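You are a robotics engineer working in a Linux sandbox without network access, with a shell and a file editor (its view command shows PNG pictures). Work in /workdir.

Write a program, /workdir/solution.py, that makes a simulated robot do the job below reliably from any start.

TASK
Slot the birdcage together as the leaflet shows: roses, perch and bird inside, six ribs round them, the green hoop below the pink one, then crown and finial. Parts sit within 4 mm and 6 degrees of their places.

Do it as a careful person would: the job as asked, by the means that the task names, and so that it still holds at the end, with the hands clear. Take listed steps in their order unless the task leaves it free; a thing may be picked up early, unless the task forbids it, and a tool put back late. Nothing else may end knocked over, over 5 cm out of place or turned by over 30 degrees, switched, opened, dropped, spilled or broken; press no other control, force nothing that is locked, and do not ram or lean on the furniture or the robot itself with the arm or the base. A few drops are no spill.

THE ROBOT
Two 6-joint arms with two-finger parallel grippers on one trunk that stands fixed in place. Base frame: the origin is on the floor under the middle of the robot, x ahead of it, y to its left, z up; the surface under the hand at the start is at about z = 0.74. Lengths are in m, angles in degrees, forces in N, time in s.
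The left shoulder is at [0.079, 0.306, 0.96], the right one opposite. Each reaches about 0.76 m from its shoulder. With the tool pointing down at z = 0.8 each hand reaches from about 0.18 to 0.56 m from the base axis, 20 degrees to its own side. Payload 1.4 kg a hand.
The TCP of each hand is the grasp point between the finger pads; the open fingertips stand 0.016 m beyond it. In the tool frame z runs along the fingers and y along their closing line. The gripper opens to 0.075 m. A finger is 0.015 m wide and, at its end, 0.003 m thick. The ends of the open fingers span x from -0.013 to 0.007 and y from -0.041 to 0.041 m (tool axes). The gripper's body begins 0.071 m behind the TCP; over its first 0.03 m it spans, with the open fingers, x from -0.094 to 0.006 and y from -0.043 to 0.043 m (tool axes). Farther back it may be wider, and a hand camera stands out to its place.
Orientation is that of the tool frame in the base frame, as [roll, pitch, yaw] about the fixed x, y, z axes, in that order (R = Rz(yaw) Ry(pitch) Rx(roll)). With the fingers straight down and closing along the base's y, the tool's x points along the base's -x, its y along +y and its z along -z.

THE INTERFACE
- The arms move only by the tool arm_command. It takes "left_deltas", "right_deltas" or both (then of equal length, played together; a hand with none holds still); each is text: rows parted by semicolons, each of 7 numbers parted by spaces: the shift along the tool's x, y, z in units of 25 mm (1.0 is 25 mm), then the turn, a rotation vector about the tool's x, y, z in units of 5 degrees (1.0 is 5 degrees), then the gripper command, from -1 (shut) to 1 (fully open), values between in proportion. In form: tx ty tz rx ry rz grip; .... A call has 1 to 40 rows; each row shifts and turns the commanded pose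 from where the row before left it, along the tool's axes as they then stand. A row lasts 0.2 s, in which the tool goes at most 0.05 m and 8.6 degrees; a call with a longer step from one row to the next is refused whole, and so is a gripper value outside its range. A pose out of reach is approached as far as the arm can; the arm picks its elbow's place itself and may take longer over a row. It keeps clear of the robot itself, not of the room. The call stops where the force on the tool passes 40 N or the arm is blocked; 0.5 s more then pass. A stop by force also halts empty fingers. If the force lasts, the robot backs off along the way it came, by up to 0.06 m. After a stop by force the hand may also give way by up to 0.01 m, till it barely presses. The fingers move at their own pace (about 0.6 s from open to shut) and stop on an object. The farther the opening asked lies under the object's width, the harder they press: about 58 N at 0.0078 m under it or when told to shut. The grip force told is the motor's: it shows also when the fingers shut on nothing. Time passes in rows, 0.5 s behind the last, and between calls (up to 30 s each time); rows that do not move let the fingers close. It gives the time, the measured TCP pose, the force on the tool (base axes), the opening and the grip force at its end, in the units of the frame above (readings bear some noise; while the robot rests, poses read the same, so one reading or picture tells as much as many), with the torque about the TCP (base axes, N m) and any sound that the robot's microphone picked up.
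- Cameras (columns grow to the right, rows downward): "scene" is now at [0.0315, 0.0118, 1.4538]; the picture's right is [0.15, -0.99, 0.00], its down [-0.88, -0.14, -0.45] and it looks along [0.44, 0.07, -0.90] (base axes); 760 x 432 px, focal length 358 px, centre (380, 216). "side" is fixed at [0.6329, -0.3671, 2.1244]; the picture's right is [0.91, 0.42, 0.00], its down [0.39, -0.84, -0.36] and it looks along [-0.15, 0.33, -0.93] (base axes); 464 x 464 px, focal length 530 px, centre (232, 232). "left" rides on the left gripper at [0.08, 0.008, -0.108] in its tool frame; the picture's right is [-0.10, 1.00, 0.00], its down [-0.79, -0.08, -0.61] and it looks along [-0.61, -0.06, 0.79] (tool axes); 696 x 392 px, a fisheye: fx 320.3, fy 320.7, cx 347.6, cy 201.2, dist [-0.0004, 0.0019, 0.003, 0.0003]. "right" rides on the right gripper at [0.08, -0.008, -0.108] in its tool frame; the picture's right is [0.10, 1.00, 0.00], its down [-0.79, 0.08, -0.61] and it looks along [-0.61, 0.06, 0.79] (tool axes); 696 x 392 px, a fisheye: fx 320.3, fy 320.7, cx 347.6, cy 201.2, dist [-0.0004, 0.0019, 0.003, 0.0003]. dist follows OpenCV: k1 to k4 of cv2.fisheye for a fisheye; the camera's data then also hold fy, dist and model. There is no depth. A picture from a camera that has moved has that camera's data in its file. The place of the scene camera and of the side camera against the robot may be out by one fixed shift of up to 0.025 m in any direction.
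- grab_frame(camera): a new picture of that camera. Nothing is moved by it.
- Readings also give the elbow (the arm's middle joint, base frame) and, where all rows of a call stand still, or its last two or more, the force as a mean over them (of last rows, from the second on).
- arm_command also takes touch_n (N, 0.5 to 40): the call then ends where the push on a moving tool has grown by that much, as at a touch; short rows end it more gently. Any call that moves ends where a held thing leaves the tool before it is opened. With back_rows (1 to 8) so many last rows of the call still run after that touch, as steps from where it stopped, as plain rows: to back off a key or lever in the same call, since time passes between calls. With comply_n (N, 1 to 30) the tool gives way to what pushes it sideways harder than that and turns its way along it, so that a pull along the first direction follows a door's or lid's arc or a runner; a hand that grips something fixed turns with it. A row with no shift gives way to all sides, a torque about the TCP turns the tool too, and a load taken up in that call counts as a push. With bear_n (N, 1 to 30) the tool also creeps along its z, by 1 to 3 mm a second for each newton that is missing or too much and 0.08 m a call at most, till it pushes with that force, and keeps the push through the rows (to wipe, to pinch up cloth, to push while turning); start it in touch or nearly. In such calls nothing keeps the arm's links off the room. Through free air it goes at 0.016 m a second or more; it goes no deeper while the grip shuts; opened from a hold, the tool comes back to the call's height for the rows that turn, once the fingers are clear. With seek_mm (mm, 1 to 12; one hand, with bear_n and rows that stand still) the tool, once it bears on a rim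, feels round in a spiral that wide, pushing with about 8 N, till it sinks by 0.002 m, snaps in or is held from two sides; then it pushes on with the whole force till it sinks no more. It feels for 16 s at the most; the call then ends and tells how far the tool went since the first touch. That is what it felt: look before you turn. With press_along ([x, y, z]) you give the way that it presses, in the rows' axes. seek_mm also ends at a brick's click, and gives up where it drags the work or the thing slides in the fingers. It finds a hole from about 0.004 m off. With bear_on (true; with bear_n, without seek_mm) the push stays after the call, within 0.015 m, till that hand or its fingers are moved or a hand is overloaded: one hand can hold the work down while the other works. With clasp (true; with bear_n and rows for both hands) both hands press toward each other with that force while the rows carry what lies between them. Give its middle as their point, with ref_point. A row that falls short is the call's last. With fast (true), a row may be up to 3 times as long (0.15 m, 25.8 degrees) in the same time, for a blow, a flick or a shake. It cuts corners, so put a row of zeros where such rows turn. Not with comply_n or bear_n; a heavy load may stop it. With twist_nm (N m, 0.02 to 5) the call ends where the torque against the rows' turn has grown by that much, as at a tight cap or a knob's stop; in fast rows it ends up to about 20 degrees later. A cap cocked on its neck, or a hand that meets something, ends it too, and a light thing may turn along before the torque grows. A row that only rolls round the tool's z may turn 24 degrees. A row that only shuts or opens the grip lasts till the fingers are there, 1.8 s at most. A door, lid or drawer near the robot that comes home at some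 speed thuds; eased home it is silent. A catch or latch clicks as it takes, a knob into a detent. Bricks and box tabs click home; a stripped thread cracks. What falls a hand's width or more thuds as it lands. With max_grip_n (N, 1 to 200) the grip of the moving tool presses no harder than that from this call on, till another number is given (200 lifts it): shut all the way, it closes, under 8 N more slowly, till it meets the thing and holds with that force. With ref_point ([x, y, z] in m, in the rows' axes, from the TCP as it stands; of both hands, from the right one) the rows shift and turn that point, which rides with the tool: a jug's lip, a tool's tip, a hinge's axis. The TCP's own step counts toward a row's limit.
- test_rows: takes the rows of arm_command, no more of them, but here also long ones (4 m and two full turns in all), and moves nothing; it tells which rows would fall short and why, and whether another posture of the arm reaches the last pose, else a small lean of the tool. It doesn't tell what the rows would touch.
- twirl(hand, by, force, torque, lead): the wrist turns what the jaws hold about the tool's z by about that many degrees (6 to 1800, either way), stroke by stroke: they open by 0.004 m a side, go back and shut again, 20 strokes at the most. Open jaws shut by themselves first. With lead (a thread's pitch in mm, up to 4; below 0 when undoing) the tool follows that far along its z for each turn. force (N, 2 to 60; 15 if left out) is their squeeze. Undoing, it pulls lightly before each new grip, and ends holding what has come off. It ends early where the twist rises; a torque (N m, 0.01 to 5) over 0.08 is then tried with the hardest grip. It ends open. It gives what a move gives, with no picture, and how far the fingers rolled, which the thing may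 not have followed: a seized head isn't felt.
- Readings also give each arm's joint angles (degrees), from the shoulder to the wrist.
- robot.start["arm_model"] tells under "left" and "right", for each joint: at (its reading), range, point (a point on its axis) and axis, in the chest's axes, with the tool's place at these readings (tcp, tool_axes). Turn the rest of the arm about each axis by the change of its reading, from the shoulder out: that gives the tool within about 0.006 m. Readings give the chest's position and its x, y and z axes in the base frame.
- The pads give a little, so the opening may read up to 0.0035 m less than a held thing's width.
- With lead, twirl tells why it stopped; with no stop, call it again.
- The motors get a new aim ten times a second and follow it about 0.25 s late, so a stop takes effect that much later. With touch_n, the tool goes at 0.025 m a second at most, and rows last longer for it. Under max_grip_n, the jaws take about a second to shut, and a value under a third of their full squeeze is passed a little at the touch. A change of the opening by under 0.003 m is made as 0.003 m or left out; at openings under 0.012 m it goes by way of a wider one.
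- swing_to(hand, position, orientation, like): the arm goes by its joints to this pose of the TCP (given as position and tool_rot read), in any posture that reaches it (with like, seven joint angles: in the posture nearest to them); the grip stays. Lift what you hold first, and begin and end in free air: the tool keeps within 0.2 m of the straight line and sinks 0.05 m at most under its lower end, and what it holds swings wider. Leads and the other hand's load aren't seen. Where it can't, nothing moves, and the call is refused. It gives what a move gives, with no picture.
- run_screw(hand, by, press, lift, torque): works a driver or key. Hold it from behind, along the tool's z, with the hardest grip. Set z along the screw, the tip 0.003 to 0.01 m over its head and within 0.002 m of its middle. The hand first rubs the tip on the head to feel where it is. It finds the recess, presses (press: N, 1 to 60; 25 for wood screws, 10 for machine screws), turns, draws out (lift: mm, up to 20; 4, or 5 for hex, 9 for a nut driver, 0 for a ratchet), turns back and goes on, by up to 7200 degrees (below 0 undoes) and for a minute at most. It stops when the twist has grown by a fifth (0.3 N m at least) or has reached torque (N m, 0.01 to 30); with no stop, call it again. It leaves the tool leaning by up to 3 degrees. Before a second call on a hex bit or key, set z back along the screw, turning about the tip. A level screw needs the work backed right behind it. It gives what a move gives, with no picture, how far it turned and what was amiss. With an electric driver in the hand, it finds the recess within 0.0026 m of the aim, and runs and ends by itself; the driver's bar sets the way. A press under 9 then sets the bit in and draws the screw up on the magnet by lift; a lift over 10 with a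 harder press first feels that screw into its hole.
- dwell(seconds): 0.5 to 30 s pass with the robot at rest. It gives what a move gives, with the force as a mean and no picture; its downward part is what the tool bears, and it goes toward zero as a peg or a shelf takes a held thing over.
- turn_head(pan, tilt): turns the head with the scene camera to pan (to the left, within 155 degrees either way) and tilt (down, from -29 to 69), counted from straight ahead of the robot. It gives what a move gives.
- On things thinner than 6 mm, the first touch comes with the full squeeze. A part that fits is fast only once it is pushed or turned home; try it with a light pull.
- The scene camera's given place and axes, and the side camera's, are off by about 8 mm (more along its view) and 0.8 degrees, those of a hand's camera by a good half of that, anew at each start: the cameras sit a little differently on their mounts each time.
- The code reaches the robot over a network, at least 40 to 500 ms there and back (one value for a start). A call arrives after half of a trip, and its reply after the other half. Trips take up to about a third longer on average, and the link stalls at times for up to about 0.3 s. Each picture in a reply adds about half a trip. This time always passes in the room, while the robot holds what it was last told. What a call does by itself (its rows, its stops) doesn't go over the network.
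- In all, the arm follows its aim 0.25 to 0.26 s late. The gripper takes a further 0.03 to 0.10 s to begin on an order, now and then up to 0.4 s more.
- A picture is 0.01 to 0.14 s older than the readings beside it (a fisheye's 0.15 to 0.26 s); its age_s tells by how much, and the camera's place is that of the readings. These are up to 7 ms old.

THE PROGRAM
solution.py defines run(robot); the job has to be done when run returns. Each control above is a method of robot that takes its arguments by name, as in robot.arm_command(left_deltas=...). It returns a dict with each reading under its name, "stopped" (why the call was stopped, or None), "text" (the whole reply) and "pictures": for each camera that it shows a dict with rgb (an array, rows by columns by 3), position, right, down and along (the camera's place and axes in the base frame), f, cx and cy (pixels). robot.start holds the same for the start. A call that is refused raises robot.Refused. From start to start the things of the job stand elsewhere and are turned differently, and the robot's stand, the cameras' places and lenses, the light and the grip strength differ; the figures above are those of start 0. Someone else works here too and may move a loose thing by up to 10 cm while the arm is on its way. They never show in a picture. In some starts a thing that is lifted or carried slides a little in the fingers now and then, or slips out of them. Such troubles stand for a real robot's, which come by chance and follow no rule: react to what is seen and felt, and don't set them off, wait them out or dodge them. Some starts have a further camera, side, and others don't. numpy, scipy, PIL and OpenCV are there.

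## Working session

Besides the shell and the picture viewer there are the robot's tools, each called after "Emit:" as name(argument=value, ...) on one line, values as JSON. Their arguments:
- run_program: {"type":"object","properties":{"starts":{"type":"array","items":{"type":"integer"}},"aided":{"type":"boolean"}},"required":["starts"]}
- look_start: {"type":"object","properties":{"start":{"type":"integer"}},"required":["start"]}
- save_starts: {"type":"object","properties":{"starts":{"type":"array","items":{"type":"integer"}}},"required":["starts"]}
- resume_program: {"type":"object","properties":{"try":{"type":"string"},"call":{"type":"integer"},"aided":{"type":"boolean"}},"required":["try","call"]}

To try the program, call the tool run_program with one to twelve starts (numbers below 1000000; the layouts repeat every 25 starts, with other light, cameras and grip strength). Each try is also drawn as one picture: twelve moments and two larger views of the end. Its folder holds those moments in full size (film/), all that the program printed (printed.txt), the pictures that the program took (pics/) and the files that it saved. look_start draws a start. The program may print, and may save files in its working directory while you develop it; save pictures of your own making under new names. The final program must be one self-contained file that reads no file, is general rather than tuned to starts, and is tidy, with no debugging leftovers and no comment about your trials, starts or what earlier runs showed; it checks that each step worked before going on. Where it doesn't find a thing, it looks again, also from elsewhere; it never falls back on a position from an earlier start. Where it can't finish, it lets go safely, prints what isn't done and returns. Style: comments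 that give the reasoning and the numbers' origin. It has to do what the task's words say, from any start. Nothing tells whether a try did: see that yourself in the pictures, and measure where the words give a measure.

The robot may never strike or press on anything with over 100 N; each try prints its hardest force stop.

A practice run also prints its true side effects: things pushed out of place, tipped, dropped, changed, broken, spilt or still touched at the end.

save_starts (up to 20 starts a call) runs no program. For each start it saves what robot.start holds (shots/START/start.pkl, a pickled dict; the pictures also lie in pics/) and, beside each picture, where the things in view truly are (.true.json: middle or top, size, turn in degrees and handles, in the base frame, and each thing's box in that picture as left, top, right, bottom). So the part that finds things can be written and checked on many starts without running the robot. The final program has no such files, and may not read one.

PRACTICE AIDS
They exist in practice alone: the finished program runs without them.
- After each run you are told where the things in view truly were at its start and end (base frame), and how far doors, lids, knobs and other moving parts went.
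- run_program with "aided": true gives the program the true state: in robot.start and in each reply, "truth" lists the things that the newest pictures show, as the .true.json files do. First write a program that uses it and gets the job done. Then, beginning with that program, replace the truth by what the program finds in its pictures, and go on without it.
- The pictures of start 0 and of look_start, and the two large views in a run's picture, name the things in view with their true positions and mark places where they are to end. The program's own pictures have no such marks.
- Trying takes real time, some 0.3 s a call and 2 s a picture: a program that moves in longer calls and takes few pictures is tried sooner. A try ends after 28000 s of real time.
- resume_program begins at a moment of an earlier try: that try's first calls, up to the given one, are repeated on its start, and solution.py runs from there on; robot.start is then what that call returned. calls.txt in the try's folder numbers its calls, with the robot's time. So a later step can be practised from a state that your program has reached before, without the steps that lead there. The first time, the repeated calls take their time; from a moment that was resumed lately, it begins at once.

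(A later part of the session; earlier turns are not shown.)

```bash
cd /workdir && cat src/a_geom.py src/b_view.py src/c_board.py src/d_arm.py
```

```text
import collections
import contextlib
import copy
import functools
import itertools

import cv2
import numpy as np
from scipy.linalg import block_diag
from scipy.ndimage import minimum_filter1d
from scipy.spatial import ConvexHull, cKDTree
from scipy.spatial.distance import cdist
from scipy.spatial.transform import Rotation

# ----------------------------------------------------------------------------------------------
# Poses. Lengths are in mm and angles in degrees throughout; a pose is a 4 x 4 matrix.
# ----------------------------------------------------------------------------------------------

X, Y, Z = np.eye(3)


def unit(v):
    v = np.asarray(v, float)
    return v / (np.linalg.norm(v, axis=-1, keepdims=True) + 1e-12)


def turn(vector):
    """Rotation matrix of a rotation vector in degrees."""
    return cv2.Rodrigues(np.radians(np.asarray(vector, float)))[0]


def turn_of(R):
    return np.degrees(Rotation.from_matrix(R).as_rotvec())


def pose(R=None, p=(0, 0, 0)):
    T = np.eye(4)
    if R is not None:
        T[:3, :3] = R
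    T[:3, 3] = p
    return T


def inverse(T):
    return pose(T[:3, :3].T, -T[:3, :3].T @ T[:3, 3])


def carry(T, points):
    return np.asarray(points, float) @ T[:3, :3].T + T[:3, 3]


def shifted(T, by):
    return pose(T[:3, :3], T[:3, 3] + by)


def nudged(T, step, about=None):
    """T turned by step[3:] about a point (its own origin by default) and shifted by step[:3]."""
    about = T[:3, 3] if about is None else about
    R = turn(step[3:])
    return pose(R @ T[:3, :3], R @ (T[:3, 3] - about) + about + step[:3])


def step_between(A, B):
    """The step that nudges A into B."""
    return np.r_[B[:3, 3] - A[:3, 3], turn_of(B[:3, :3] @ A[:3, :3].T)]


def spread_of(mm, degrees, R=np.eye(3)):
    """The covariance of a step, from its spreads along and about the axes of R."""
    both = np.kron(np.eye(2), R)
    return both @ np.diag(np.r_[np.broadcast_to(mm, 3), np.broadcast_to(degrees, 3)] ** 2.0) @ both.T


def spread_at(covariance, offset):
    """The same uncertainty, told for steps about a point that lies offset away."""
    lever = np.eye(6)
    lever[:3, 3:] = np.radians(np.cross(np.eye(3), offset)).T
    return lever @ covariance @ lever.T


def spread_turned(covariance, R):
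    both = np.kron(np.eye(2), R)
    return both @ covariance @ both.T


def angle_between(a, b):
    return np.degrees(np.arccos(np.clip(np.sum(unit(a) * unit(b), -1), -1, 1)))


def swing(a, b):
    """The smallest rotation that takes direction a to direction b."""
    axis = np.cross(a, b)
    if np.linalg.norm(axis) < 1e-9:
        axis = np.cross(a, [0.3, 0.5, 0.8])
    return turn(unit(axis) * angle_between(a, b))


def heading(degrees):
    a = np.radians(degrees)
    return np.stack([np.cos(a), np.sin(a), np.zeros_like(a)], -1)


# ----------------------------------------------------------------------------------------------
# Pictures
# ----------------------------------------------------------------------------------------------

class View:
    """A picture with its lens, and the camera's pose T in whatever frame is being worked in."""

    def __init__(self, picture):
        self.rgb = np.asarray(picture["rgb"], np.float32)
        self.height, self.width = self.rgb.shape[:2]
        self.f = np.array([picture["f"], picture.get("fy", picture["f"])], float)
        self.centre = np.array([picture["cx"], picture["cy"]], float)
        self.dist = picture.get("dist")
        u, _, vt = np.linalg.svd(np.c_[picture["right"], picture["down"], picture["along"]])
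        self.told = pose(u @ vt, np.asarray(picture["position"], float) * 1000)
        self.T = self.told.copy()
        self.screens = []                 # the two grippers and the robot's beam, as (solid, pose)
        self.arms = (), ()                # the centres and radii of balls that stand for the arms in view
        self.balanced = None              # rgb scaled so that the cage's floor would be (1, 1, 1)

    def _bend(self, angle):
        k, a2 = self.dist, angle * angle
        return 1 + a2 * (k[0] + a2 * (k[1] + a2 * (k[2] + a2 * k[3])))

    def pixels(self, points, T=None):
        T = self.T if T is None else T
        c = (np.asarray(points, float) - T[:3, 3]) @ T[:3, :3]
        if self.dist is None:
            scale = 1 / np.maximum(c[..., 2], 1e-3)
        else:
            r = np.hypot(c[..., 0], c[..., 1]) + 1e-9
            angle = np.arctan2(r, c[..., 2])
            scale = angle * self._bend(angle) / r
        return c[..., :2] * scale[..., None] * self.f + self.centre

    def own_rays(self, pixels):
        """Unit rays in the camera's axes."""
        m = (np.asarray(pixels, float) - self.centre) / self.f
        if self.dist is None:
            return unit(np.concatenate([m, np.ones_like(m[..., :1])], -1))
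        r = angle = np.linalg.norm(m, axis=-1, keepdims=True) + 1e-9
        for _ in range(4):
            angle = r / self._bend(angle)
        return np.concatenate([m / r * np.sin(angle), np.cos(angle)], -1)

    def rays(self, pixels):
        return self.own_rays(pixels) @ self.T[:3, :3].T

    def on_level(self, pixels, z):
        """Where the rays of these pixels meet the level plane at height z."""
        d = self.rays(pixels)
        return self.T[:3, 3] + d * (z - self.T[2, 3]) / np.minimum(d[..., 2:], -1e-3)

    def shows(self, pixels, margin=3):
        inside = ((pixels >= margin) & (pixels <= [self.width - 1 - margin, self.height - 1 - margin])).all(-1)
        if self.dist is not None:
            # The fisheye's image circle ends about 350 px from the centre.
            inside &= np.linalg.norm(pixels - self.centre, axis=-1) < 335
        return inside


def sample(image, pixels):
    """Bilinear look-up at an array of pixels of any shape."""
    flat = np.clip(pixels.reshape(-1, 2), -10, 2000).astype(np.float32)
    width = 512
    padded = np.resize(flat, (-(-max(len(flat), 1) // width), width, 2)) if len(flat) else np.zeros((1, 1, 2), "f")
    out = cv2.remap(image, padded, None, cv2.INTER_LINEAR, borderMode=cv2.BORDER_REPLICATE)
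    return out.reshape((-1,) + image.shape[2:])[:len(flat)].reshape(pixels.shape[:-1] + image.shape[2:])


# ----------------------------------------------------------------------------------------------
# The craft board. Its frame is the one that all work is done in: origin on the mat under the middle
# of the cage floor, x away from the robot, z up. The sizes were measured against the mat's grid.
# ----------------------------------------------------------------------------------------------

MAT = (-214.8, 145.4, -449.6, 449.6)      # x from, x to, y from, y to
MAT_THICKNESS, TABLE_HEIGHT, TABLE_FRONT = 6, 740, -250
GRID, CELL = (-195, 125, -430, 430), 20   # the outermost grid lines, and their pitch
FLOOR_RADIUS, FLOOR_TOP = 82, 25.2
ROSE_RADIUS, SLOT_RADIUS = 29, 58         # from the floor's middle to the roses' holes and the ribs' slots
RACK, RACK_TOP = (-35, 5.5, 125, 395.5), 20
STRIP, STRIP_TOP = (-178.2, -151.6, -139.8, 200.3), 12
STRIP_HOLES = [(-165, y, STRIP_TOP) for y in range(-120, 181, 60)]
RAILS = [((-60, 80, y + side - 4, y + side + 4), 8) for y in (-187, -366) for side in (-34, 34)]   # under the hoops
BATTENS = [(RACK, RACK_TOP), (STRIP, STRIP_TOP), *RAILS]


def in_box(p, box, grow=0.0):
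    return ((p[..., 0] > box[0] - grow) & (p[..., 0] < box[1] + grow)
            & (p[..., 1] > box[2] - grow) & (p[..., 1] < box[3] + grow))


def ground_under(points, grow=2.0):
    return np.where(in_box(points, MAT, grow), 0.0, -MAT_THICKNESS)


def support_under(points, grow=0.0):
    """The height of what a thing would come to lie on: table, mat, a batten or the cage's floor."""
    z = np.where(np.hypot(points[..., 0], points[..., 1]) < FLOOR_RADIUS + grow, FLOOR_TOP, ground_under(points, grow))
    for box, top in BATTENS:
        z = np.where(in_box(points, box, grow), top, z)
    return z


def mat_mask(view):
    """The mat is the only teal thing: green well over red, blue between the two."""
    r, g, b = cv2.split(cv2.GaussianBlur(view.rgb, (0, 0), 1.2) + 4)
    return (g > 1.14 * r) & (g > 0.99 * b) & (b > 0.93 * r) & (g > 20)


def white_of(view):
    """The colour that the cage's floor has in this light, from the mat's, or None with too little mat in view."""
    mat = mat_mask(view)
    return np.median(view.rgb[mat], 0) * np.float32([2.95, 1.95, 2.17]) if mat.sum() > 5000 else None


def sees_mat(eye, rays):
    """Which rays end on bare mat, given the fixtures that stand on it."""
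    slope = rays[:, :2] / np.maximum(-rays[:, 2:], 1e-3)
    bare = in_box(eye[:2] + slope * (eye[2] + MAT_THICKNESS / 2), MAT, 1.0)
    for share in (0, 0.5, 1):
        bare &= np.hypot(*(eye[:2] + slope * (eye[2] - share * FLOOR_TOP)).T) > FLOOR_RADIUS
        bare &= ~in_box(eye[:2] + slope * (eye[2] - share * RACK_TOP), RACK)
        bare &= ~in_box(eye[:2] + slope * (eye[2] - share * STRIP_TOP), STRIP)
    return bare


def find_board(views):
    """The board's rough pose in the base frame: the one that best explains which pixels are teal."""
    looks = []
    for view in views:
        v, u = np.mgrid[4:view.height:9, 4:view.width:9].reshape(2, -1)
        rays = view.own_rays(np.c_[u, v]) @ view.told[:3, :3].T
        use = (rays[:, 2] < -0.3) & (view.rgb[v, u].max(1) > 45)
        looks.append((view.told[:3, 3], rays[use], mat_mask(view)[v, u][use]))

    def placed(x, y, yaw):
        return pose(turn(Z * yaw), [x, y, TABLE_HEIGHT + MAT_THICKNESS])

    def cost(place):
        back, total = inverse(placed(*place)), 0
        for eye, rays, teal in looks:
            bare = sees_mat(carry(back, eye), rays @ back[:3, :3].T)
            total += np.sum(teal & ~bare) + 0.3 * np.sum(bare & ~teal)      # arms and parts hide some mat
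        return total

    best = min(itertools.product(range(350, 651, 60), range(-240, 241, 60), (-15, 0, 15)), key=cost)
    for step in (30, 30, 15, 15, 8, 4):
        best = min((best + np.array(d) * [step, step, step / 6] for d in itertools.product((0, -1, 1), repeat=3)), key=cost)
    return placed(*best)


# ----------------------------------------------------------------------------------------------
# The arms. Link lengths are those of robot.start["arm_model"]; poses here are in the base frame.
# Joints: azimuth, shoulder, elbow, wrist pitch, wrist yaw, roll.
# ----------------------------------------------------------------------------------------------

HANDS = ("left", "right")
OTHER = {"left": "right", "right": "left"}
SHOULDER = {"left": np.array([60.0, 300, 960]), "right": np.array([60.0, -300, 960])}
SHOULDER_OUT, UPPER_ARM, WRIST_LINK = 20, 264, 74
FOREARM, FOREARM_BEND = np.hypot(245, 60), np.arctan2(60, 245)
WRIST_TO_TCP = np.array([44, 0, 166.3])
JOINT_LOW = np.array([-140, -88, 14, -88, -88, -118.0])   # an elbow under 14 degrees is past stretched
JOINT_HIGH = np.array([140, 118, 175, 88, 88, 118.0])


def about(axis, radians):
    """Rotation matrices about one coordinate axis, for an array of angles."""
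    c, s = np.cos(radians), np.sin(radians)
    i, j = (axis + 1) % 3, (axis + 2) % 3
    R = np.zeros(np.shape(radians) + (3, 3))
    R[..., axis, axis], R[..., i, i], R[..., j, j], R[..., j, i], R[..., i, j] = 1, c, c, s, -s
    return R


def joints_for(hand, T):
    """Joint angles for an array of tool poses, and how many degrees each stays clear of the limits."""
    R, wrist = T[..., :3, :3], T[..., :3, 3] - T[..., :3, :3] @ WRIST_TO_TCP - SHOULDER[hand]
    azimuth = np.arctan2(wrist[..., 1], wrist[..., 0])
    R = about(2, -azimuth) @ R
    yaw, pitch = np.arcsin(np.clip(R[..., 1, 2], -1, 1)), np.arctan2(-R[..., 2, 2], R[..., 0, 2])
    out = np.hypot(wrist[..., 0], wrist[..., 1]) - SHOULDER_OUT - WRIST_LINK * np.cos(pitch)
    up = wrist[..., 2] + WRIST_LINK * np.sin(pitch)
    span = np.hypot(out, up)
    inner = np.arccos(np.clip((UPPER_ARM ** 2 + FOREARM ** 2 - span ** 2) / (2 * UPPER_ARM * FOREARM), -1, 1))
    shoulder = np.arctan2(out, up) - np.arctan2(FOREARM * np.sin(inner), UPPER_ARM - FOREARM * np.cos(inner))
    elbow = np.pi - inner + FOREARM_BEND
    rest = about(1, -np.pi / 2) @ about(2, -yaw) @ about(1, -pitch) @ R
    q = np.degrees(np.stack([azimuth, shoulder, elbow, pitch - shoulder - elbow + np.pi / 2, yaw,
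                             np.arctan2(rest[..., 1, 0], rest[..., 0, 0])], -1))
    room = np.minimum(q - JOINT_LOW, JOINT_HIGH - q)
    room[..., 2] -= 15 * (q[..., 2] < 60)                 # near full stretch a few mm cost many degrees
    return q, room.min(-1)


def chain(hand, joints):
    """For an array of postures: a point on each joint's axis, the axes, and the tool's pose."""
    q = np.moveaxis(np.radians(joints), -1, 0)
    slope, pitch = q[1] + q[2] - np.pi / 2 - FOREARM_BEND, q[1] + q[2] + q[3] - np.pi / 2
    plane = about(2, q[0])
    falls = np.stack([0 * slope, 0 * slope, q[1] - np.pi / 2, slope, pitch, pitch], -1)
    links = about(1, falls)[..., 0] * np.array([0, SHOULDER_OUT, UPPER_ARM, FOREARM, WRIST_LINK, 0])[:, None]
    points = SHOULDER[hand] + np.cumsum(links, -2) @ np.swapaxes(plane, -1, -2)
    wrist = plane @ about(1, pitch)
    T = np.zeros(np.shape(pitch) + (4, 4))
    T[..., :3, :3] = wrist @ about(2, q[4]) @ about(1, np.pi / 2) @ about(2, q[5])
    T[..., :3, 3], T[..., 3, 3] = points[..., 5, :] + T[..., :3, :3] @ WRIST_TO_TCP, 1
    axes = np.stack([plane[..., 2], plane[..., 1], plane[..., 1], plane[..., 1], wrist[..., 2], T[..., :3, 2]], -2)
    return points, axes, T


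def tool_turn(towards, tilt, roll=0.0):
    """The tool leaning from straight down towards a heading, its camera behind and below when roll is 0."""
    return turn(Z * towards) @ turn(-Y * tilt) @ turn(Y * 180) @ turn(Z * roll)


class ArmError:
    """Learns, from located pictures, how far the true tool pose lies from the one that the motors tell.

    A Gaussian process in the base frame: joint offsets, sag under gravity and a shift of the whole board explain
    most of it; a part that is smooth in the posture and a part that fades with travel take the rest."""

    def __init__(self, hand, read):
        self.hand, self.sights, self.solved = hand, [], None
        self.last_joints, self.travel, self.play = joints_for(hand, read)[0], 0.0, 0.0

    def _after(self, joints):
        """The degrees travelled in all, and the side to which the azimuth's gear play (0.3 degrees) is taken up."""
        change = joints - self.last_joints
        return self.travel + np.abs(change).max(), np.clip(self.play + change[0] / 0.15, -1, 1)

    def moved_to(self, read):
        joints = joints_for(self.hand, read)[0]
        (self.travel, self.play), self.last_joints = self._after(joints), joints

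    def _terms(self, read):
        joints = joints_for(self.hand, read)[0]
        points, axes, T = chain(self.hand, joints)
        J = np.c_[np.radians(np.cross(axes, T[:3, 3] - points)), axes].T
        masses = np.array([points[2], points[3], carry(T, [-44, 0, -100])])
        carried = np.array([[0, 0, 0], [1.5, 1, 1], [0, 1, 1], [0, 0, 1], [0, 0, 1], [0, 0, 0.3]])
        load = (np.einsum("jmk,jk->jm", np.cross(masses - points[:, None], -Z), axes) * carried).sum(1)
        whole = np.eye(6)
        whole[:3, 3:] = np.radians(np.cross(np.eye(3), T[:3, 3] - SHOULDER[self.hand])).T
        travel, play = self._after(joints)
        linear = np.c_[2.0 * J, J * load / [1, 1000, 500, 150, 150, 40], whole * [10, 10, 4, 0.7, 0.7, 1],
                       np.kron(np.eye(2), T[:3, :3]) * [0.7, 0.7, 0.7, 0.3, 0.3, 0.3], 0.1 * play * J[:, 0]]
        return joints, travel, linear, np.c_[J * [0.5, 0.5, 0.7, 1, 1, 1], np.diag([2.5, 2.5, 2.5, 0.2, 0.2, 0.2])]

    @staticmethod
    def _kernel(a, b):
        apart = np.sum(((a[0][:, None] - b[0]) / 35) ** 2, -1)
        near = 0.2 ** 2 * np.exp(-0.5 * apart) + 0.15 ** 2 * np.exp(-np.abs(a[1][:, None] - b[1]) / 60)
        return (np.concatenate(a[2]) @ np.concatenate(b[2]).T
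                + np.kron(near, np.ones((6, 6))) * (np.concatenate(a[3]) @ np.concatenate(b[3]).T))

    def learn(self, read, true, covariance):
        self.sights = self.sights[-39:] + [(*self._terms(read), step_between(read, true), covariance)]
        known = [np.array(column) for column in zip(*self.sights)]
        gain = np.linalg.inv(self._kernel(known, known) + block_diag(*known[5]))
        self.solved = known, gain, gain @ known[4].ravel()

    def true_pose(self, read):
        """The likeliest true pose for a reading, and its covariance."""
        here = [np.array([term]) for term in self._terms(read)]
        if self.solved is None:
            return read, self._kernel(here, here)
        known, gain, weights = self.solved
        link = self._kernel(here, known)
        return nudged(read, link @ weights), self._kernel(here, here) - link @ gain @ link.T

    def reading_for(self, true):
        read = true
        for _ in range(3):
            read = nudged(read, step_between(self.true_pose(read)[0], true))
        return read
```

```bash
cd /workdir && cat src/i_grasps.py src/k_plan.py
```

```text
# ----------------------------------------------------------------------------------------------
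# Grasps, and where each part belongs
# ----------------------------------------------------------------------------------------------

# G is the tool's pose in the part's frame. cost ranks them: 0 for a firm, plain hold, 2 for a makeshift.
Grasp = collections.namedtuple("Grasp", "G width cost")
SPARE = 18              # the jaws open by so much more than the part is wide, where there is room


def fan(centre, closing, width, cost=0.0, depths=(7,), both_ways=True, step=15):
    """All grasps that close along one line, the fingers coming from any side. depth: the line's z in the tool."""
    closing = unit(closing)
    first = unit(np.cross(closing, Z if abs(closing[2]) < 0.9 else X))
    grasps = []
    for y in (closing, -closing)[:1 + both_ways]:
        for angle, depth in itertools.product(range(0, 360, step), depths):
            z = turn(y * angle) @ first
            x = np.cross(y, z)
            # The pad's middle lies further back in x the further up the finger it is.
            grasps.append(Grasp(pose(np.c_[x, y, z], np.array(centre) - depth * z + 0.3 * (14 - depth) * x), width,
                                cost + 0.15 * max(depth - 7, 0)))
    return grasps


def off_a_top(grasps, up, underside):
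    """For a flat part that lies on the mat: these grasps raised till the fingertips end 1 mm over its underside."""
    raised = []
    for G, width, cost in grasps:
        if G[:3, 2] @ up < -0.6:
            lowest = (carry(G, [[FINGER_FRONT, 0, 16], [FINGER[0, 1], 0, 16]]) @ up).min()
            raised.append(Grasp(shifted(G, up * (underside + 1 - lowest)), width, cost + 1))
    return raised


def rib_grasps():
    """By its faces at various heights, or, less firmly, by its edges. The lower, the nearer the hold is to the tab."""
    grasps = [g for r, z, cost in ((63, 22, 0.5), (60.5, 50, 0), (59, 75, 0), (55.5, 100, 0.2), (52.5, 120, 0.8), (24, 149, 3.5))
              for g in fan([r - SLOT_RADIUS, 0, z], Y, RIB_THICKNESS, cost, depths=(3, 9))]
    for r, z, width, cost in ((63.2, 22, 18, 2.0), (60, 58, 12.5, 1.5), (59, 75, 14, 1.5)):
        edges = fan([r - SLOT_RADIUS, 0, z], X, width, cost)
        grasps += edges + off_a_top(edges, Y, -RIB_THICKNESS / 2) + off_a_top(edges, -Y, -RIB_THICKNESS / 2)
    return grasps


def bird_grasps():
    """Across the wings; by the tail; from the peg's tip to the back; from beak to tail; by the head; or round the
    breast, one pad in the hollow behind the head."""
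    grasps = fan([-1, 0, 15], Y, 22, depths=(7, 11)) + fan([-22, 0, 16.5], [0.42, 0, 0.91], 2, 1.5, depths=(9, 13))
    grasps += fan([-2, 0, 8.5], [-0.15, 0, 1], 34, 2.0, depths=(8, 12)) + fan([0, 0, 22], [1, 0, 0.15], 53, 3.0, depths=(8, 12))
    grasps += [g for yaw in (50, 70, 90, 110, 130) for g in fan([13.5, 0, 27], heading(yaw), 14, 1.0, depths=(11,))]
    spine, nape = turn(-Y * 32)[:, 0], turn(-Y * 32)[:, 2]      # a plane square to nape touches both back and head
    for lean in range(-60, 61, 15):
        around = fan([8.3, 0, 18.5], turn(spine * lean) @ nape, 23, 1.0 + abs(lean) / 100, depths=(8, 12))
        grasps += [g for g in around if abs(g.G[:3, 2] @ spine) < 0.6]
    return grasps


def hoop_grasps(inner):
    return fan([-inner - 26, 0, 3], Y, 14, depths=(10, 13), step=5)


def without_clashes(kind, grasps):
    """Those grasps whose open fingers come in clear of the part itself, and that shut on nothing wider."""
    tree, kept = cKDTree(SOLIDS[kind].skin(1.5)), []
    for grasp in grasps:
        gaps = []
        for opening, back in ((grasp.width + 4, 0), (grasp.width + SPARE, 15), (grasp.width + SPARE, 35)):
            centres, radii = gripper_balls(round(opening))
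            gaps.append(tree.query(carry(grasp.G, centres - Z * back), distance_upper_bound=50)[0] - radii)
            gaps.append(gaps[-1][centres[:, 2] < -70] - 4)          # the body keeps further off than the fingers
        if np.concatenate(gaps).min() > 0:
            kept.append(grasp)
    return kept


# A round part's twins stand in for the grasps that close the other way round.
GRASPS = {kind: without_clashes(kind, grasps) for kind, grasps in {
    "rose": fan(Z * 15.5, Y, 27, depths=(5, 9), both_ways=False, step=10),
    "perch": (fan(Z * 46.5, Y, 16, depths=(7, 11), both_ways=False, step=10)
              + fan(Z * 24, Y, 14, 1.0, depths=(7, 11), both_ways=False, step=10)
              + fan(Z * 20.5, Z, 61, 3.0, depths=(10,), step=360)),                 # end to end
    "finial": fan(Z * 15, Y, 16, depths=(7, 11), both_ways=False, step=10),
    "crown": fan(Z * 6.5, Y, 55, depths=(10, 13), both_ways=False, step=10),
    "bird": bird_grasps(),
    "rib": rib_grasps(),
    "green hoop": hoop_grasps(GREEN_INNER),
    "pink hoop": hoop_grasps(PINK_INNER),
}.items()}

ROUND, PEGGED = ("rose", "perch", "finial", "crown"), ("rose", "perch", "bird", "rib", "finial")


def twins(kind):
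    """The turns that leave a part looking the same."""
    step = 15 if kind in ROUND else 180 if "hoop" in kind else 360
    return np.array([pose(turn(Z * a)) for a in range(0, 360, step)])


def in_slot(angle):
    return pose(turn(Z * angle), heading(angle) * SLOT_RADIUS + Z * FLOOR_TOP)


def over_floor(height, yaw=0.0):
    return pose(turn(Z * yaw), Z * (FLOOR_TOP + height))


# The leaflet's order. The far ribs go in first, while the near side is still open to reach through. The hoops lie on
# the ribs' two ledges with their tabs front and back, the crown on the ribs' shoulders; the bird looks to the right.
PLACES = ([("rose", pose(p=heading(angle) * ROSE_RADIUS + Z * FLOOR_TOP)) for angle in (60, -60, 180)]
          + [("perch", over_floor(0)), ("bird", over_floor(51, -70))]
          + [("rib", in_slot(angle)) for angle in (30, -30, -90, -150, 150, 90)]
          + [("green hoop", over_floor(35)), ("pink hoop", over_floor(88)), ("crown", over_floor(155)),
             ("finial", over_floor(176))])
IN_RACK = [pose(turn(Z * 180), [-14.3, 145 + 46 * k, RACK_TOP]) for k in range(6)]
ON_RAILS = {"green hoop": pose(p=[10, -187, 8]), "pink hoop": pose(p=[10, -366, 8])}

# How far above its place a part first has to fit (a peg's length; for the green hoop the upper ledge, for the pink one
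# where the ribs' arcs begin), and how far above it the part is free to move sideways.
ENTRY = {"rose": 8, "perch": 10, "bird": 8, "rib": 18, "green hoop": 52, "pink hoop": 24, "crown": 10, "finial": 8}
FREE = {"rose": 20, "perch": 22, "bird": 18, "rib": 28, "green hoop": 145, "pink hoop": 93, "crown": 22, "finial": 18}
# The place whose part bears a kind, where that part has play in its own seat; and the place that, once filled, shuts it in.
BEARER = {"bird": 3, "finial": 13}
SHUT_IN_BY = {"rose": 8, "perch": 4, "bird": 8, "rib": 11, "green hoop": 12, "pink hoop": 13, "crown": 14}
STAND_OFF = 35          # the hand comes in, and backs off, by this much

# away is the direction from the tool's pose to its stand-off: back along the fingers, or else straight up.
Stance = collections.namedtuple("Stance", "cost hand grasp tool opening away")


def moved(poses, by):
    poses = np.array(poses)
    poses[..., :3, 3] += by
    return poses


def backed(poses):
    return moved(poses, -STAND_OFF * poses[..., :3, 2])


def stand_off(stance):
    return shifted(stance.tool, STAND_OFF * stance.away)


def stances(room, hand, kind, T, lift, grasps, margin=1.0, turns=None):
    """The ways in which a hand can hold a part that is at T, open there, back off, and go up by lift; best first.

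    Plans are made with a margin of 1; less is asked of a hold that is already taken, or where there is no other way.
    turns are further poses of the part, relative to T, that will do as well."""
    if not grasps:
        return []
    tools = (T @ (twins(kind) if turns is None else turns))[:, None] @ np.array([g.G for g in grasps])
    which, tools = np.tile(np.arange(len(grasps)), len(tools)), tools.reshape(-1, 4, 4)
    reach = np.minimum(*(joints_for(hand, room.board @ poses)[1] for poses in (tools, moved(tools, Z * lift))))
    left = reach > 7 * margin
    left[left] = room.roughly_clear(tools[left], 2 * margin)
    widths, itself, found = np.array([g.width for g in grasps])[which], cKDTree(carry(T, SOLIDS[kind].skin())), []

    def sieve(those, gaps, by, jaws):
        gaps = np.minimum(gaps, room.clearance(hand, moved(tools[those], by), jaws))
        return those[gaps > 2.5 * margin], gaps[gaps > 2.5 * margin]

    for width in set(widths):
        rest, least = np.nonzero(left & (widths == width))[0], 30.0
        for up, jaws in ((0, width + 6), (lift / 2, width), (lift, width)):
            rest, least = sieve(rest, least, up * Z, jaws)
        for spare, upward in itertools.product((SPARE, 10, 6), (False, True)):
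            away, opening = np.where(upward, Z, -tools[:, :3, 2]), min(width + spare, WIDEST)
            use = left[rest] & (joints_for(hand, room.board @ moved(tools[rest], STAND_OFF * away[rest]))[1] > 5 * margin)
            those, gaps = rest[use], least[use]
            for back in (0, 15, STAND_OFF):
                those, gaps = sieve(those, gaps, back * away[those], opening)
                if upward and back:
                    centres, radii = gripper_balls(round(opening))
                    apart = itself.query(place_all(moved(tools[those], back * Z), centres), distance_upper_bound=40)[0] - radii
                    those, gaps = those[apart.min(1) > 1.5], gaps[apart.min(1) > 1.5]
            for k, gap in zip(those, gaps):
                left[k], grasp = False, grasps[which[k]]
                cost = grasp.cost / 2 + (SPARE - spare) ** 2 / 45 + 0.2 * upward + 6 / gap + 25 / min(reach[k], 35)
                found.append(Stance(cost, hand, grasp, tools[k], opening, away[k]))
    return sorted(found, key=lambda s: s.cost)


def best_of_each(stances_):
    """The cheapest stance for each hand and grasp, from a list that is sorted by cost."""
    best = {}
    for stance in stances_:
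        best.setdefault((stance.hand, id(stance.grasp)), stance)
    return best
# ----------------------------------------------------------------------------------------------
# Planning. A part goes to its place in the hand that picks it up if one grasp serves at both ends;
# else it changes hands in the air, or is set down where, and turned as, it can be taken better.
# ----------------------------------------------------------------------------------------------

PICK_LIFT = 30
SIGHT = np.array([-0.33, 0, 0.94])        # in the tool: the camera's best line of sight, clear of the fingertips

Meeting = collections.namedtuple("Meeting", "cost hold giver_tool taker")
Relay = collections.namedtuple("Relay", "cost hold stance")


def either_hand(room, *what):
    return sorted((stance for hand in HANDS for stance in stances(room, hand, *what)), key=lambda s: s.cost)


def direct_pick(picks, placings):
    """The cheapest pick whose hand and grasp also serve at the place, as (cost, pick), or None."""
    best = best_of_each(placings)
    pairs = [(pick.cost + best[key].cost, pick) for key, pick in best_of_each(picks).items() if key in best]
    return min(pairs, key=lambda pair: pair[0], default=None)


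@functools.lru_cache(2)
def giving_poses(hand):
    """Easy poses in the space that both arms share (base frame), with a cost that keeps the part low over the table."""
    turns = [tool_turn(*angles) for angles in itertools.product(range(-180, 180, 20), (15, 35, 55, 75), range(-90, 91, 30))]
    spots = np.array(list(itertools.product((290, 345, 400), range(-160, 161, 80), (830, 870, 920, 980))), float)
    poses = np.tile(np.eye(4), (len(spots), len(turns), 1, 1))
    poses[..., :3, :3], poses[..., :3, 3] = turns, spots[:, None]
    poses = poses.reshape(-1, 4, 4)
    reach = np.minimum(*(joints_for(hand, T)[1] for T in (poses, backed(poses))))
    poses, reach = poses[reach > 15], reach[reach > 15]
    return poses, 25 / np.minimum(reach, 35) + (poses[:, 2, 3] - 830) / 100 + (400 - poses[:, 0, 3]) / 150


def gap_between_grippers(relative, widths):
    """The least gap while the taker comes in open and shuts, and the giver opens. relative: taker in giver."""
    gap = np.inf
    for giver, taker, back in ((SPARE, 0, 0), (0, SPARE, 0), (0, SPARE, 18), (0, 0, 0), (SPARE, 0, -18)):
        (a, r), (b, s) = (gripper_balls(round(min(w + spare, WIDEST))) for w, spare in zip(widths, (giver, taker)))
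        gap = min(gap, (cdist(a + Z * min(back, 0), carry(relative, b - Z * max(back, 0))) - r[:, None] - s).min())
        if gap < 4:
            break
    return gap


def near_any(poses, others, mm, degrees):
    """Which of an array of poses lie within so many mm and degrees of one of the others."""
    others = np.reshape(others, (-1, 4, 4))
    cosines = (np.einsum("aij,bij->ab", poses[:, :3, :3], others[:, :3, :3]) - 1) / 2
    return ((cdist(poses[:, :3, 3], others[:, :3, 3]) < mm) & (cosines > np.cos(np.radians(degrees)))).any(1)


def blindness(eyes, point):
    """A cost for each pose of a hand's camera that misses a point, or has too little mat in view to be located by it."""
    seen = (np.r_[[point], np.mgrid[-200:141:40, -440:441:40, :1].reshape(3, -1).T] - eyes[:, None, :3, 3]) @ eyes[:, :3, :3]
    outside = np.maximum(angle_between(seen, seen * [1, 0, 1]) - 33, angle_between(seen * [1, 0, 1], Z) - 53)
    steradians = 40 ** 2 * eyes[:, 2, 3] * np.sum((outside[:, 1:] < 0) / np.linalg.norm(seen[:, 1:], axis=-1) ** 3, 1)
    return np.clip(outside[:, 0] / 10, 0, 2) + 1.2 * (steradians < 0.12)


def find_meeting(room, kind, holds, takings, shunned=()):
    """The best way to pass a part from one of the holds to one of the takings of the other hand, or None.

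    shunned are tool poses that the giver keeps away from."""
    solid, turns = SOLIDS[kind], twins(kind)[::3 if kind in ROUND else 1]
    pairs = [(hold.cost + taking.cost, hold, taking, inverse(hold.grasp.G) @ twin @ taking.grasp.G)
             for hold in best_of_each(holds).values() for taking in best_of_each(takings).values()
             if hold.hand != taking.hand for twin in turns]
    # Two grippers can't come from nearly the same side; and the further apart they hold, the safer.
    pairs = sorted((p for p in pairs if p[3][2, 2] < 0.6), key=lambda p: p[0] + 30 / (10 + np.linalg.norm(p[3][:3, 3])))
    givers, found, tried = {}, [], 0
    for cost, hold, taking, relative in pairs[:3000]:
        gap = gap_between_grippers(relative, (hold.grasp.width, taking.grasp.width))
        if gap < 4:
            continue
        if hold.hand not in givers:
            poses, costs = giving_poses(hold.hand)
            poses = inverse(room.board) @ poses
            clear = room.roughly_clear(poses, 20) & ~near_any(poses, shunned, 70, 35)
            givers[hold.hand] = poses[clear], costs[clear]
        poses, costs = givers[hold.hand]
        takers = poses @ relative
        reach = np.minimum(*(joints_for(taking.hand, room.board @ T)[1] for T in (takers, backed(takers))))
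        those = np.nonzero(reach > 12)[0]
        those = those[room.roughly_clear(takers[those], 20) & room.roughly_clear(backed(takers[those]), 15)]
        # The taker's camera should have the mat behind the part, and not the bright wall.
        costs = cost + 15 / min(gap, 25) + costs + 25 / np.clip(reach, 1, 35) + 1.5 * (takers[:, 2, :3] @ SIGHT + 1)
        opening, load = min(taking.grasp.width + SPARE, WIDEST), (solid, inverse(hold.grasp.G))
        for k in those[np.argsort(costs[those])[:12]]:
            (a, r), (b, s) = (arm_balls(hand, room.board, T[None], WIDEST) for hand, T in ((hold.hand, poses[k]), (taking.hand, takers[k])))
            arms_apart = (cdist(a[0, r > 25], b[0, s > 25]) - r[r > 25, None] - s[s > 25]).min() > 20
            if (arms_apart and room.clearance(hold.hand, np.array([poses[k], backed(poses[k])]), 40, load).min() > 18
                    and room.clearance(taking.hand, np.array([takers[k], backed(takers[k])]), opening).min() > 15):
                found.append(Meeting(costs[k], hold, poses[k], taking._replace(tool=takers[k], opening=opening, away=-takers[k, :3, 2])))
                break
        tried += 1
        if len(found) >= 8 or tried > (40 if found else 200):
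            break
    return min(found, key=lambda m: m.cost, default=None)


def go_betweens(kind, held, placings):
    """Holds of the other hand that leave room both for the present hold and for one that serves at the place."""
    def go_together(a, b):
        relatives = inverse(a.G) @ twins(kind)[::3 if kind in ROUND else 1] @ b.G
        return any(T[2, 2] < 0 and gap_between_grippers(T, (a.width, b.width)) > 6 for T in relatives)

    onward = [s.grasp for s in best_of_each(placings).values() if s.hand == held.hand][:6]
    return [Stance(g.cost / 2, OTHER[held.hand], g, None, None, None) for g in GRASPS[kind]
            if go_together(held.grasp, g) and any(go_together(g, last) for last in onward)]


def free_spots(room, kind):
    """Places on the bare mat with room round them, those midway between the arms first, no two close together."""
    radius = min(SOLIDS[kind].radius, 35)
    spots = np.array([(x, y, 0.0) for x in range(-190, 121, 15) for y in range(-400, 401, 15)])
    spots = spots[in_box(spots, MAT, -radius - 8)]
    space = room.tree.query(spots)[0] - radius
    base = carry(room.board, spots)
    cost = np.hypot((base[:, 0] - 400) / 120, base[:, 1] / 200) + 15 / np.clip(space, 1, 40)
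    chosen = []
    for k in np.argsort(cost):
        if space[k] > 8 and all(np.linalg.norm(spots[k] - spot) > 70 for spot in chosen):
            chosen.append(spots[k])
    return chosen[:7]


def find_relay(room, kind, holds, placings, rests, margin=1.0):
    """The best way to set a part down, from one of the holds and in one of the rests, to be taken straight to its place."""
    solid, found = SOLIDS[kind], []
    holds, placing_grasps = best_of_each(holds), list({id(s.grasp): s.grasp for s in placings}.values())[:16]
    for number, spot in enumerate(free_spots(room, kind)):
        for rest in rests:
            for yaw in range(0, 1 if kind in ROUND and abs(rest[2, 2]) > 0.99 else 360, 30):
                R = turn(Z * yaw) @ rest
                T = pose(R, spot - (R @ solid.middle) * [1, 1, 0] - Z * (solid.all_corners @ R[2]).min())
                onward = direct_pick(either_hand(room, kind, T, PICK_LIFT, placing_grasps), placings)
                for hand in {hand for hand, _ in holds} if onward else ():
                    grasps = [hold.grasp for hold in holds.values() if hold.hand == hand][:8]
                    for stance in stances(room, hand, kind, T, PICK_LIFT, grasps, margin)[:20]:
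                        hold = holds[hand, id(stance.grasp)]
                        found.append(Relay(hold.cost + stance.cost + onward[0] + 0.2 * number, hold, stance))
        if found:
            break
    return min(found, key=lambda r: r.cost, default=None)


def find_put_down(room, hand, kind, P, opening):
    """The stance that brings a held part lowest onto a free spot of the mat, however it then tips over, or None."""
    solid, found = SOLIDS[kind], []
    turns = np.array([tool_turn(*angles) for angles in itertools.product(range(-180, 180, 20), range(0, 81, 10), range(-90, 91, 30))])
    corners, middle = place_all(np.array([pose(R) for R in turns]), carry(P, solid.all_corners)), turns @ carry(P, solid.middle)
    lowest = corners[..., 2].min(1)
    for number, spot in enumerate(free_spots(room, kind)):
        tools = np.tile(np.eye(4), (len(turns), 1, 1))
        tools[:, :3, :3], tools[:, :3, 3] = turns, spot - np.c_[middle[:, :2], lowest]
        those = np.nonzero(np.minimum(*(joints_for(hand, room.board @ T)[1] for T in (tools, backed(tools)))) > 7)[0]
        those = those[room.roughly_clear(tools[those], 3)]
        costs = (middle[:, 2] - lowest) / 10 + turns[:, 2, 2] + 0.3 * number
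        those = those[np.argsort(costs[those])[:60]]
        those = those[np.minimum(room.clearance(hand, tools[those], opening, (solid, P)),
                                 room.clearance(hand, backed(tools[those]), opening)) > 2]
        found += [Stance(costs[k], hand, None, tools[k], opening, -turns[k, :, 2]) for k in those[:1]]
    return min(found, key=lambda s: s.cost, default=None)


def at_rest(kind, T, eye):
    """A fitted pose of a loose part, set right by what is known of how things lie. eye is where it was seen from."""
    solid, axis = SOLIDS[kind], T[:3, 2]
    if kind in ROUND:
        # Its spin is free, and is chosen so that its y is level. A tilt that is close to a rest is that rest.
        tilt, level = angle_between(axis, Z), np.ptp(support_under(carry(T, solid.skin(5.0)))) == 0
        rest = min((rest[1] for rest in RESTS[kind]), key=lambda rest: abs(rest - tilt))
        tilt = rest if abs(rest - tilt) < 5 and (level or rest % 180 == 0) else tilt
        R = turn(Z * np.degrees(np.arctan2(axis[1], axis[0])) * (tilt % 180 != 0)) @ turn(Y * tilt)
        T = pose(R, carry(T, solid.middle) - R @ solid.middle)
    if kind in PEG_DEPTH and axis[2] > 0.97 and T[2, 3] - support_under(T[:3, 3]) < 4:
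        return T                                                                # its peg is in a hole
    # A picture tells the distance least well, so the part slides along the line of sight till it just touches.
    points = carry(T, np.vstack([solid.skin(), solid.all_corners]))
    sunk, afloat = ((points[:, 2] - support_under(points, grow)).min() for grow in (-2.5, 2.5))
    sight = unit(eye - T[:3, 3])
    return shifted(T, -(sunk if -8 < sunk < 0 else afloat if 0 < afloat < 3 else 0) * sight / max(sight[2], 0.5))


def vantages(room, hand, now, points, screens, balls, across=None, distances=(170, 220, 270, 330, 400)):
    """Tool poses from which a hand's camera sees these points past screens and balls, best first.

    With across, a direction from which another camera looks, the best ones look at right angles to that."""
    turns = np.array([tool_turn(*angles) for angles in itertools.product(range(-180, 180, 15), range(0, 61, 12))])
    poses, costs, middle = [], [], points.mean(0)
    for distance, aside in itertools.product(distances, (0, -0.4, 0.4)):
        sight = turns @ unit(SIGHT + Y * aside)
        T = np.tile(np.eye(4), (len(turns), 1, 1))
        T[:, :3, :3], T[:, :3, 3] = turns, middle - distance * sight - turns @ MOUNT[hand][:3, 3]
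        cost = distance / 100 + abs(aside) + np.abs(angle_between(sight, -Z) - (30 if across is None else 55)) / 30
        poses.append(T), costs.append(cost + (0 if across is None else 3 * (sight @ unit(across)) ** 2))
    poses, costs = np.concatenate(poses), np.concatenate(costs)
    joints, reach = joints_for(hand, room.board @ poses)
    costs += np.abs(joints - joints_for(hand, room.board @ now)[0]).max(1) / 100
    those = np.nonzero(reach > 8)[0]
    those = those[room.roughly_clear(poses[those], 22)]
    those = those[np.argsort(costs[those])[:150]]
    those = those[room.clearance(hand, poses[those], 50) > 20][:40]
    for k in those:
        costs[k] += 4 * (1 - in_sight(carry(poses[k], MOUNT[hand][:3, 3]), points, screens, balls).mean())
    return poses[those[np.argsort(costs[those])]]
```

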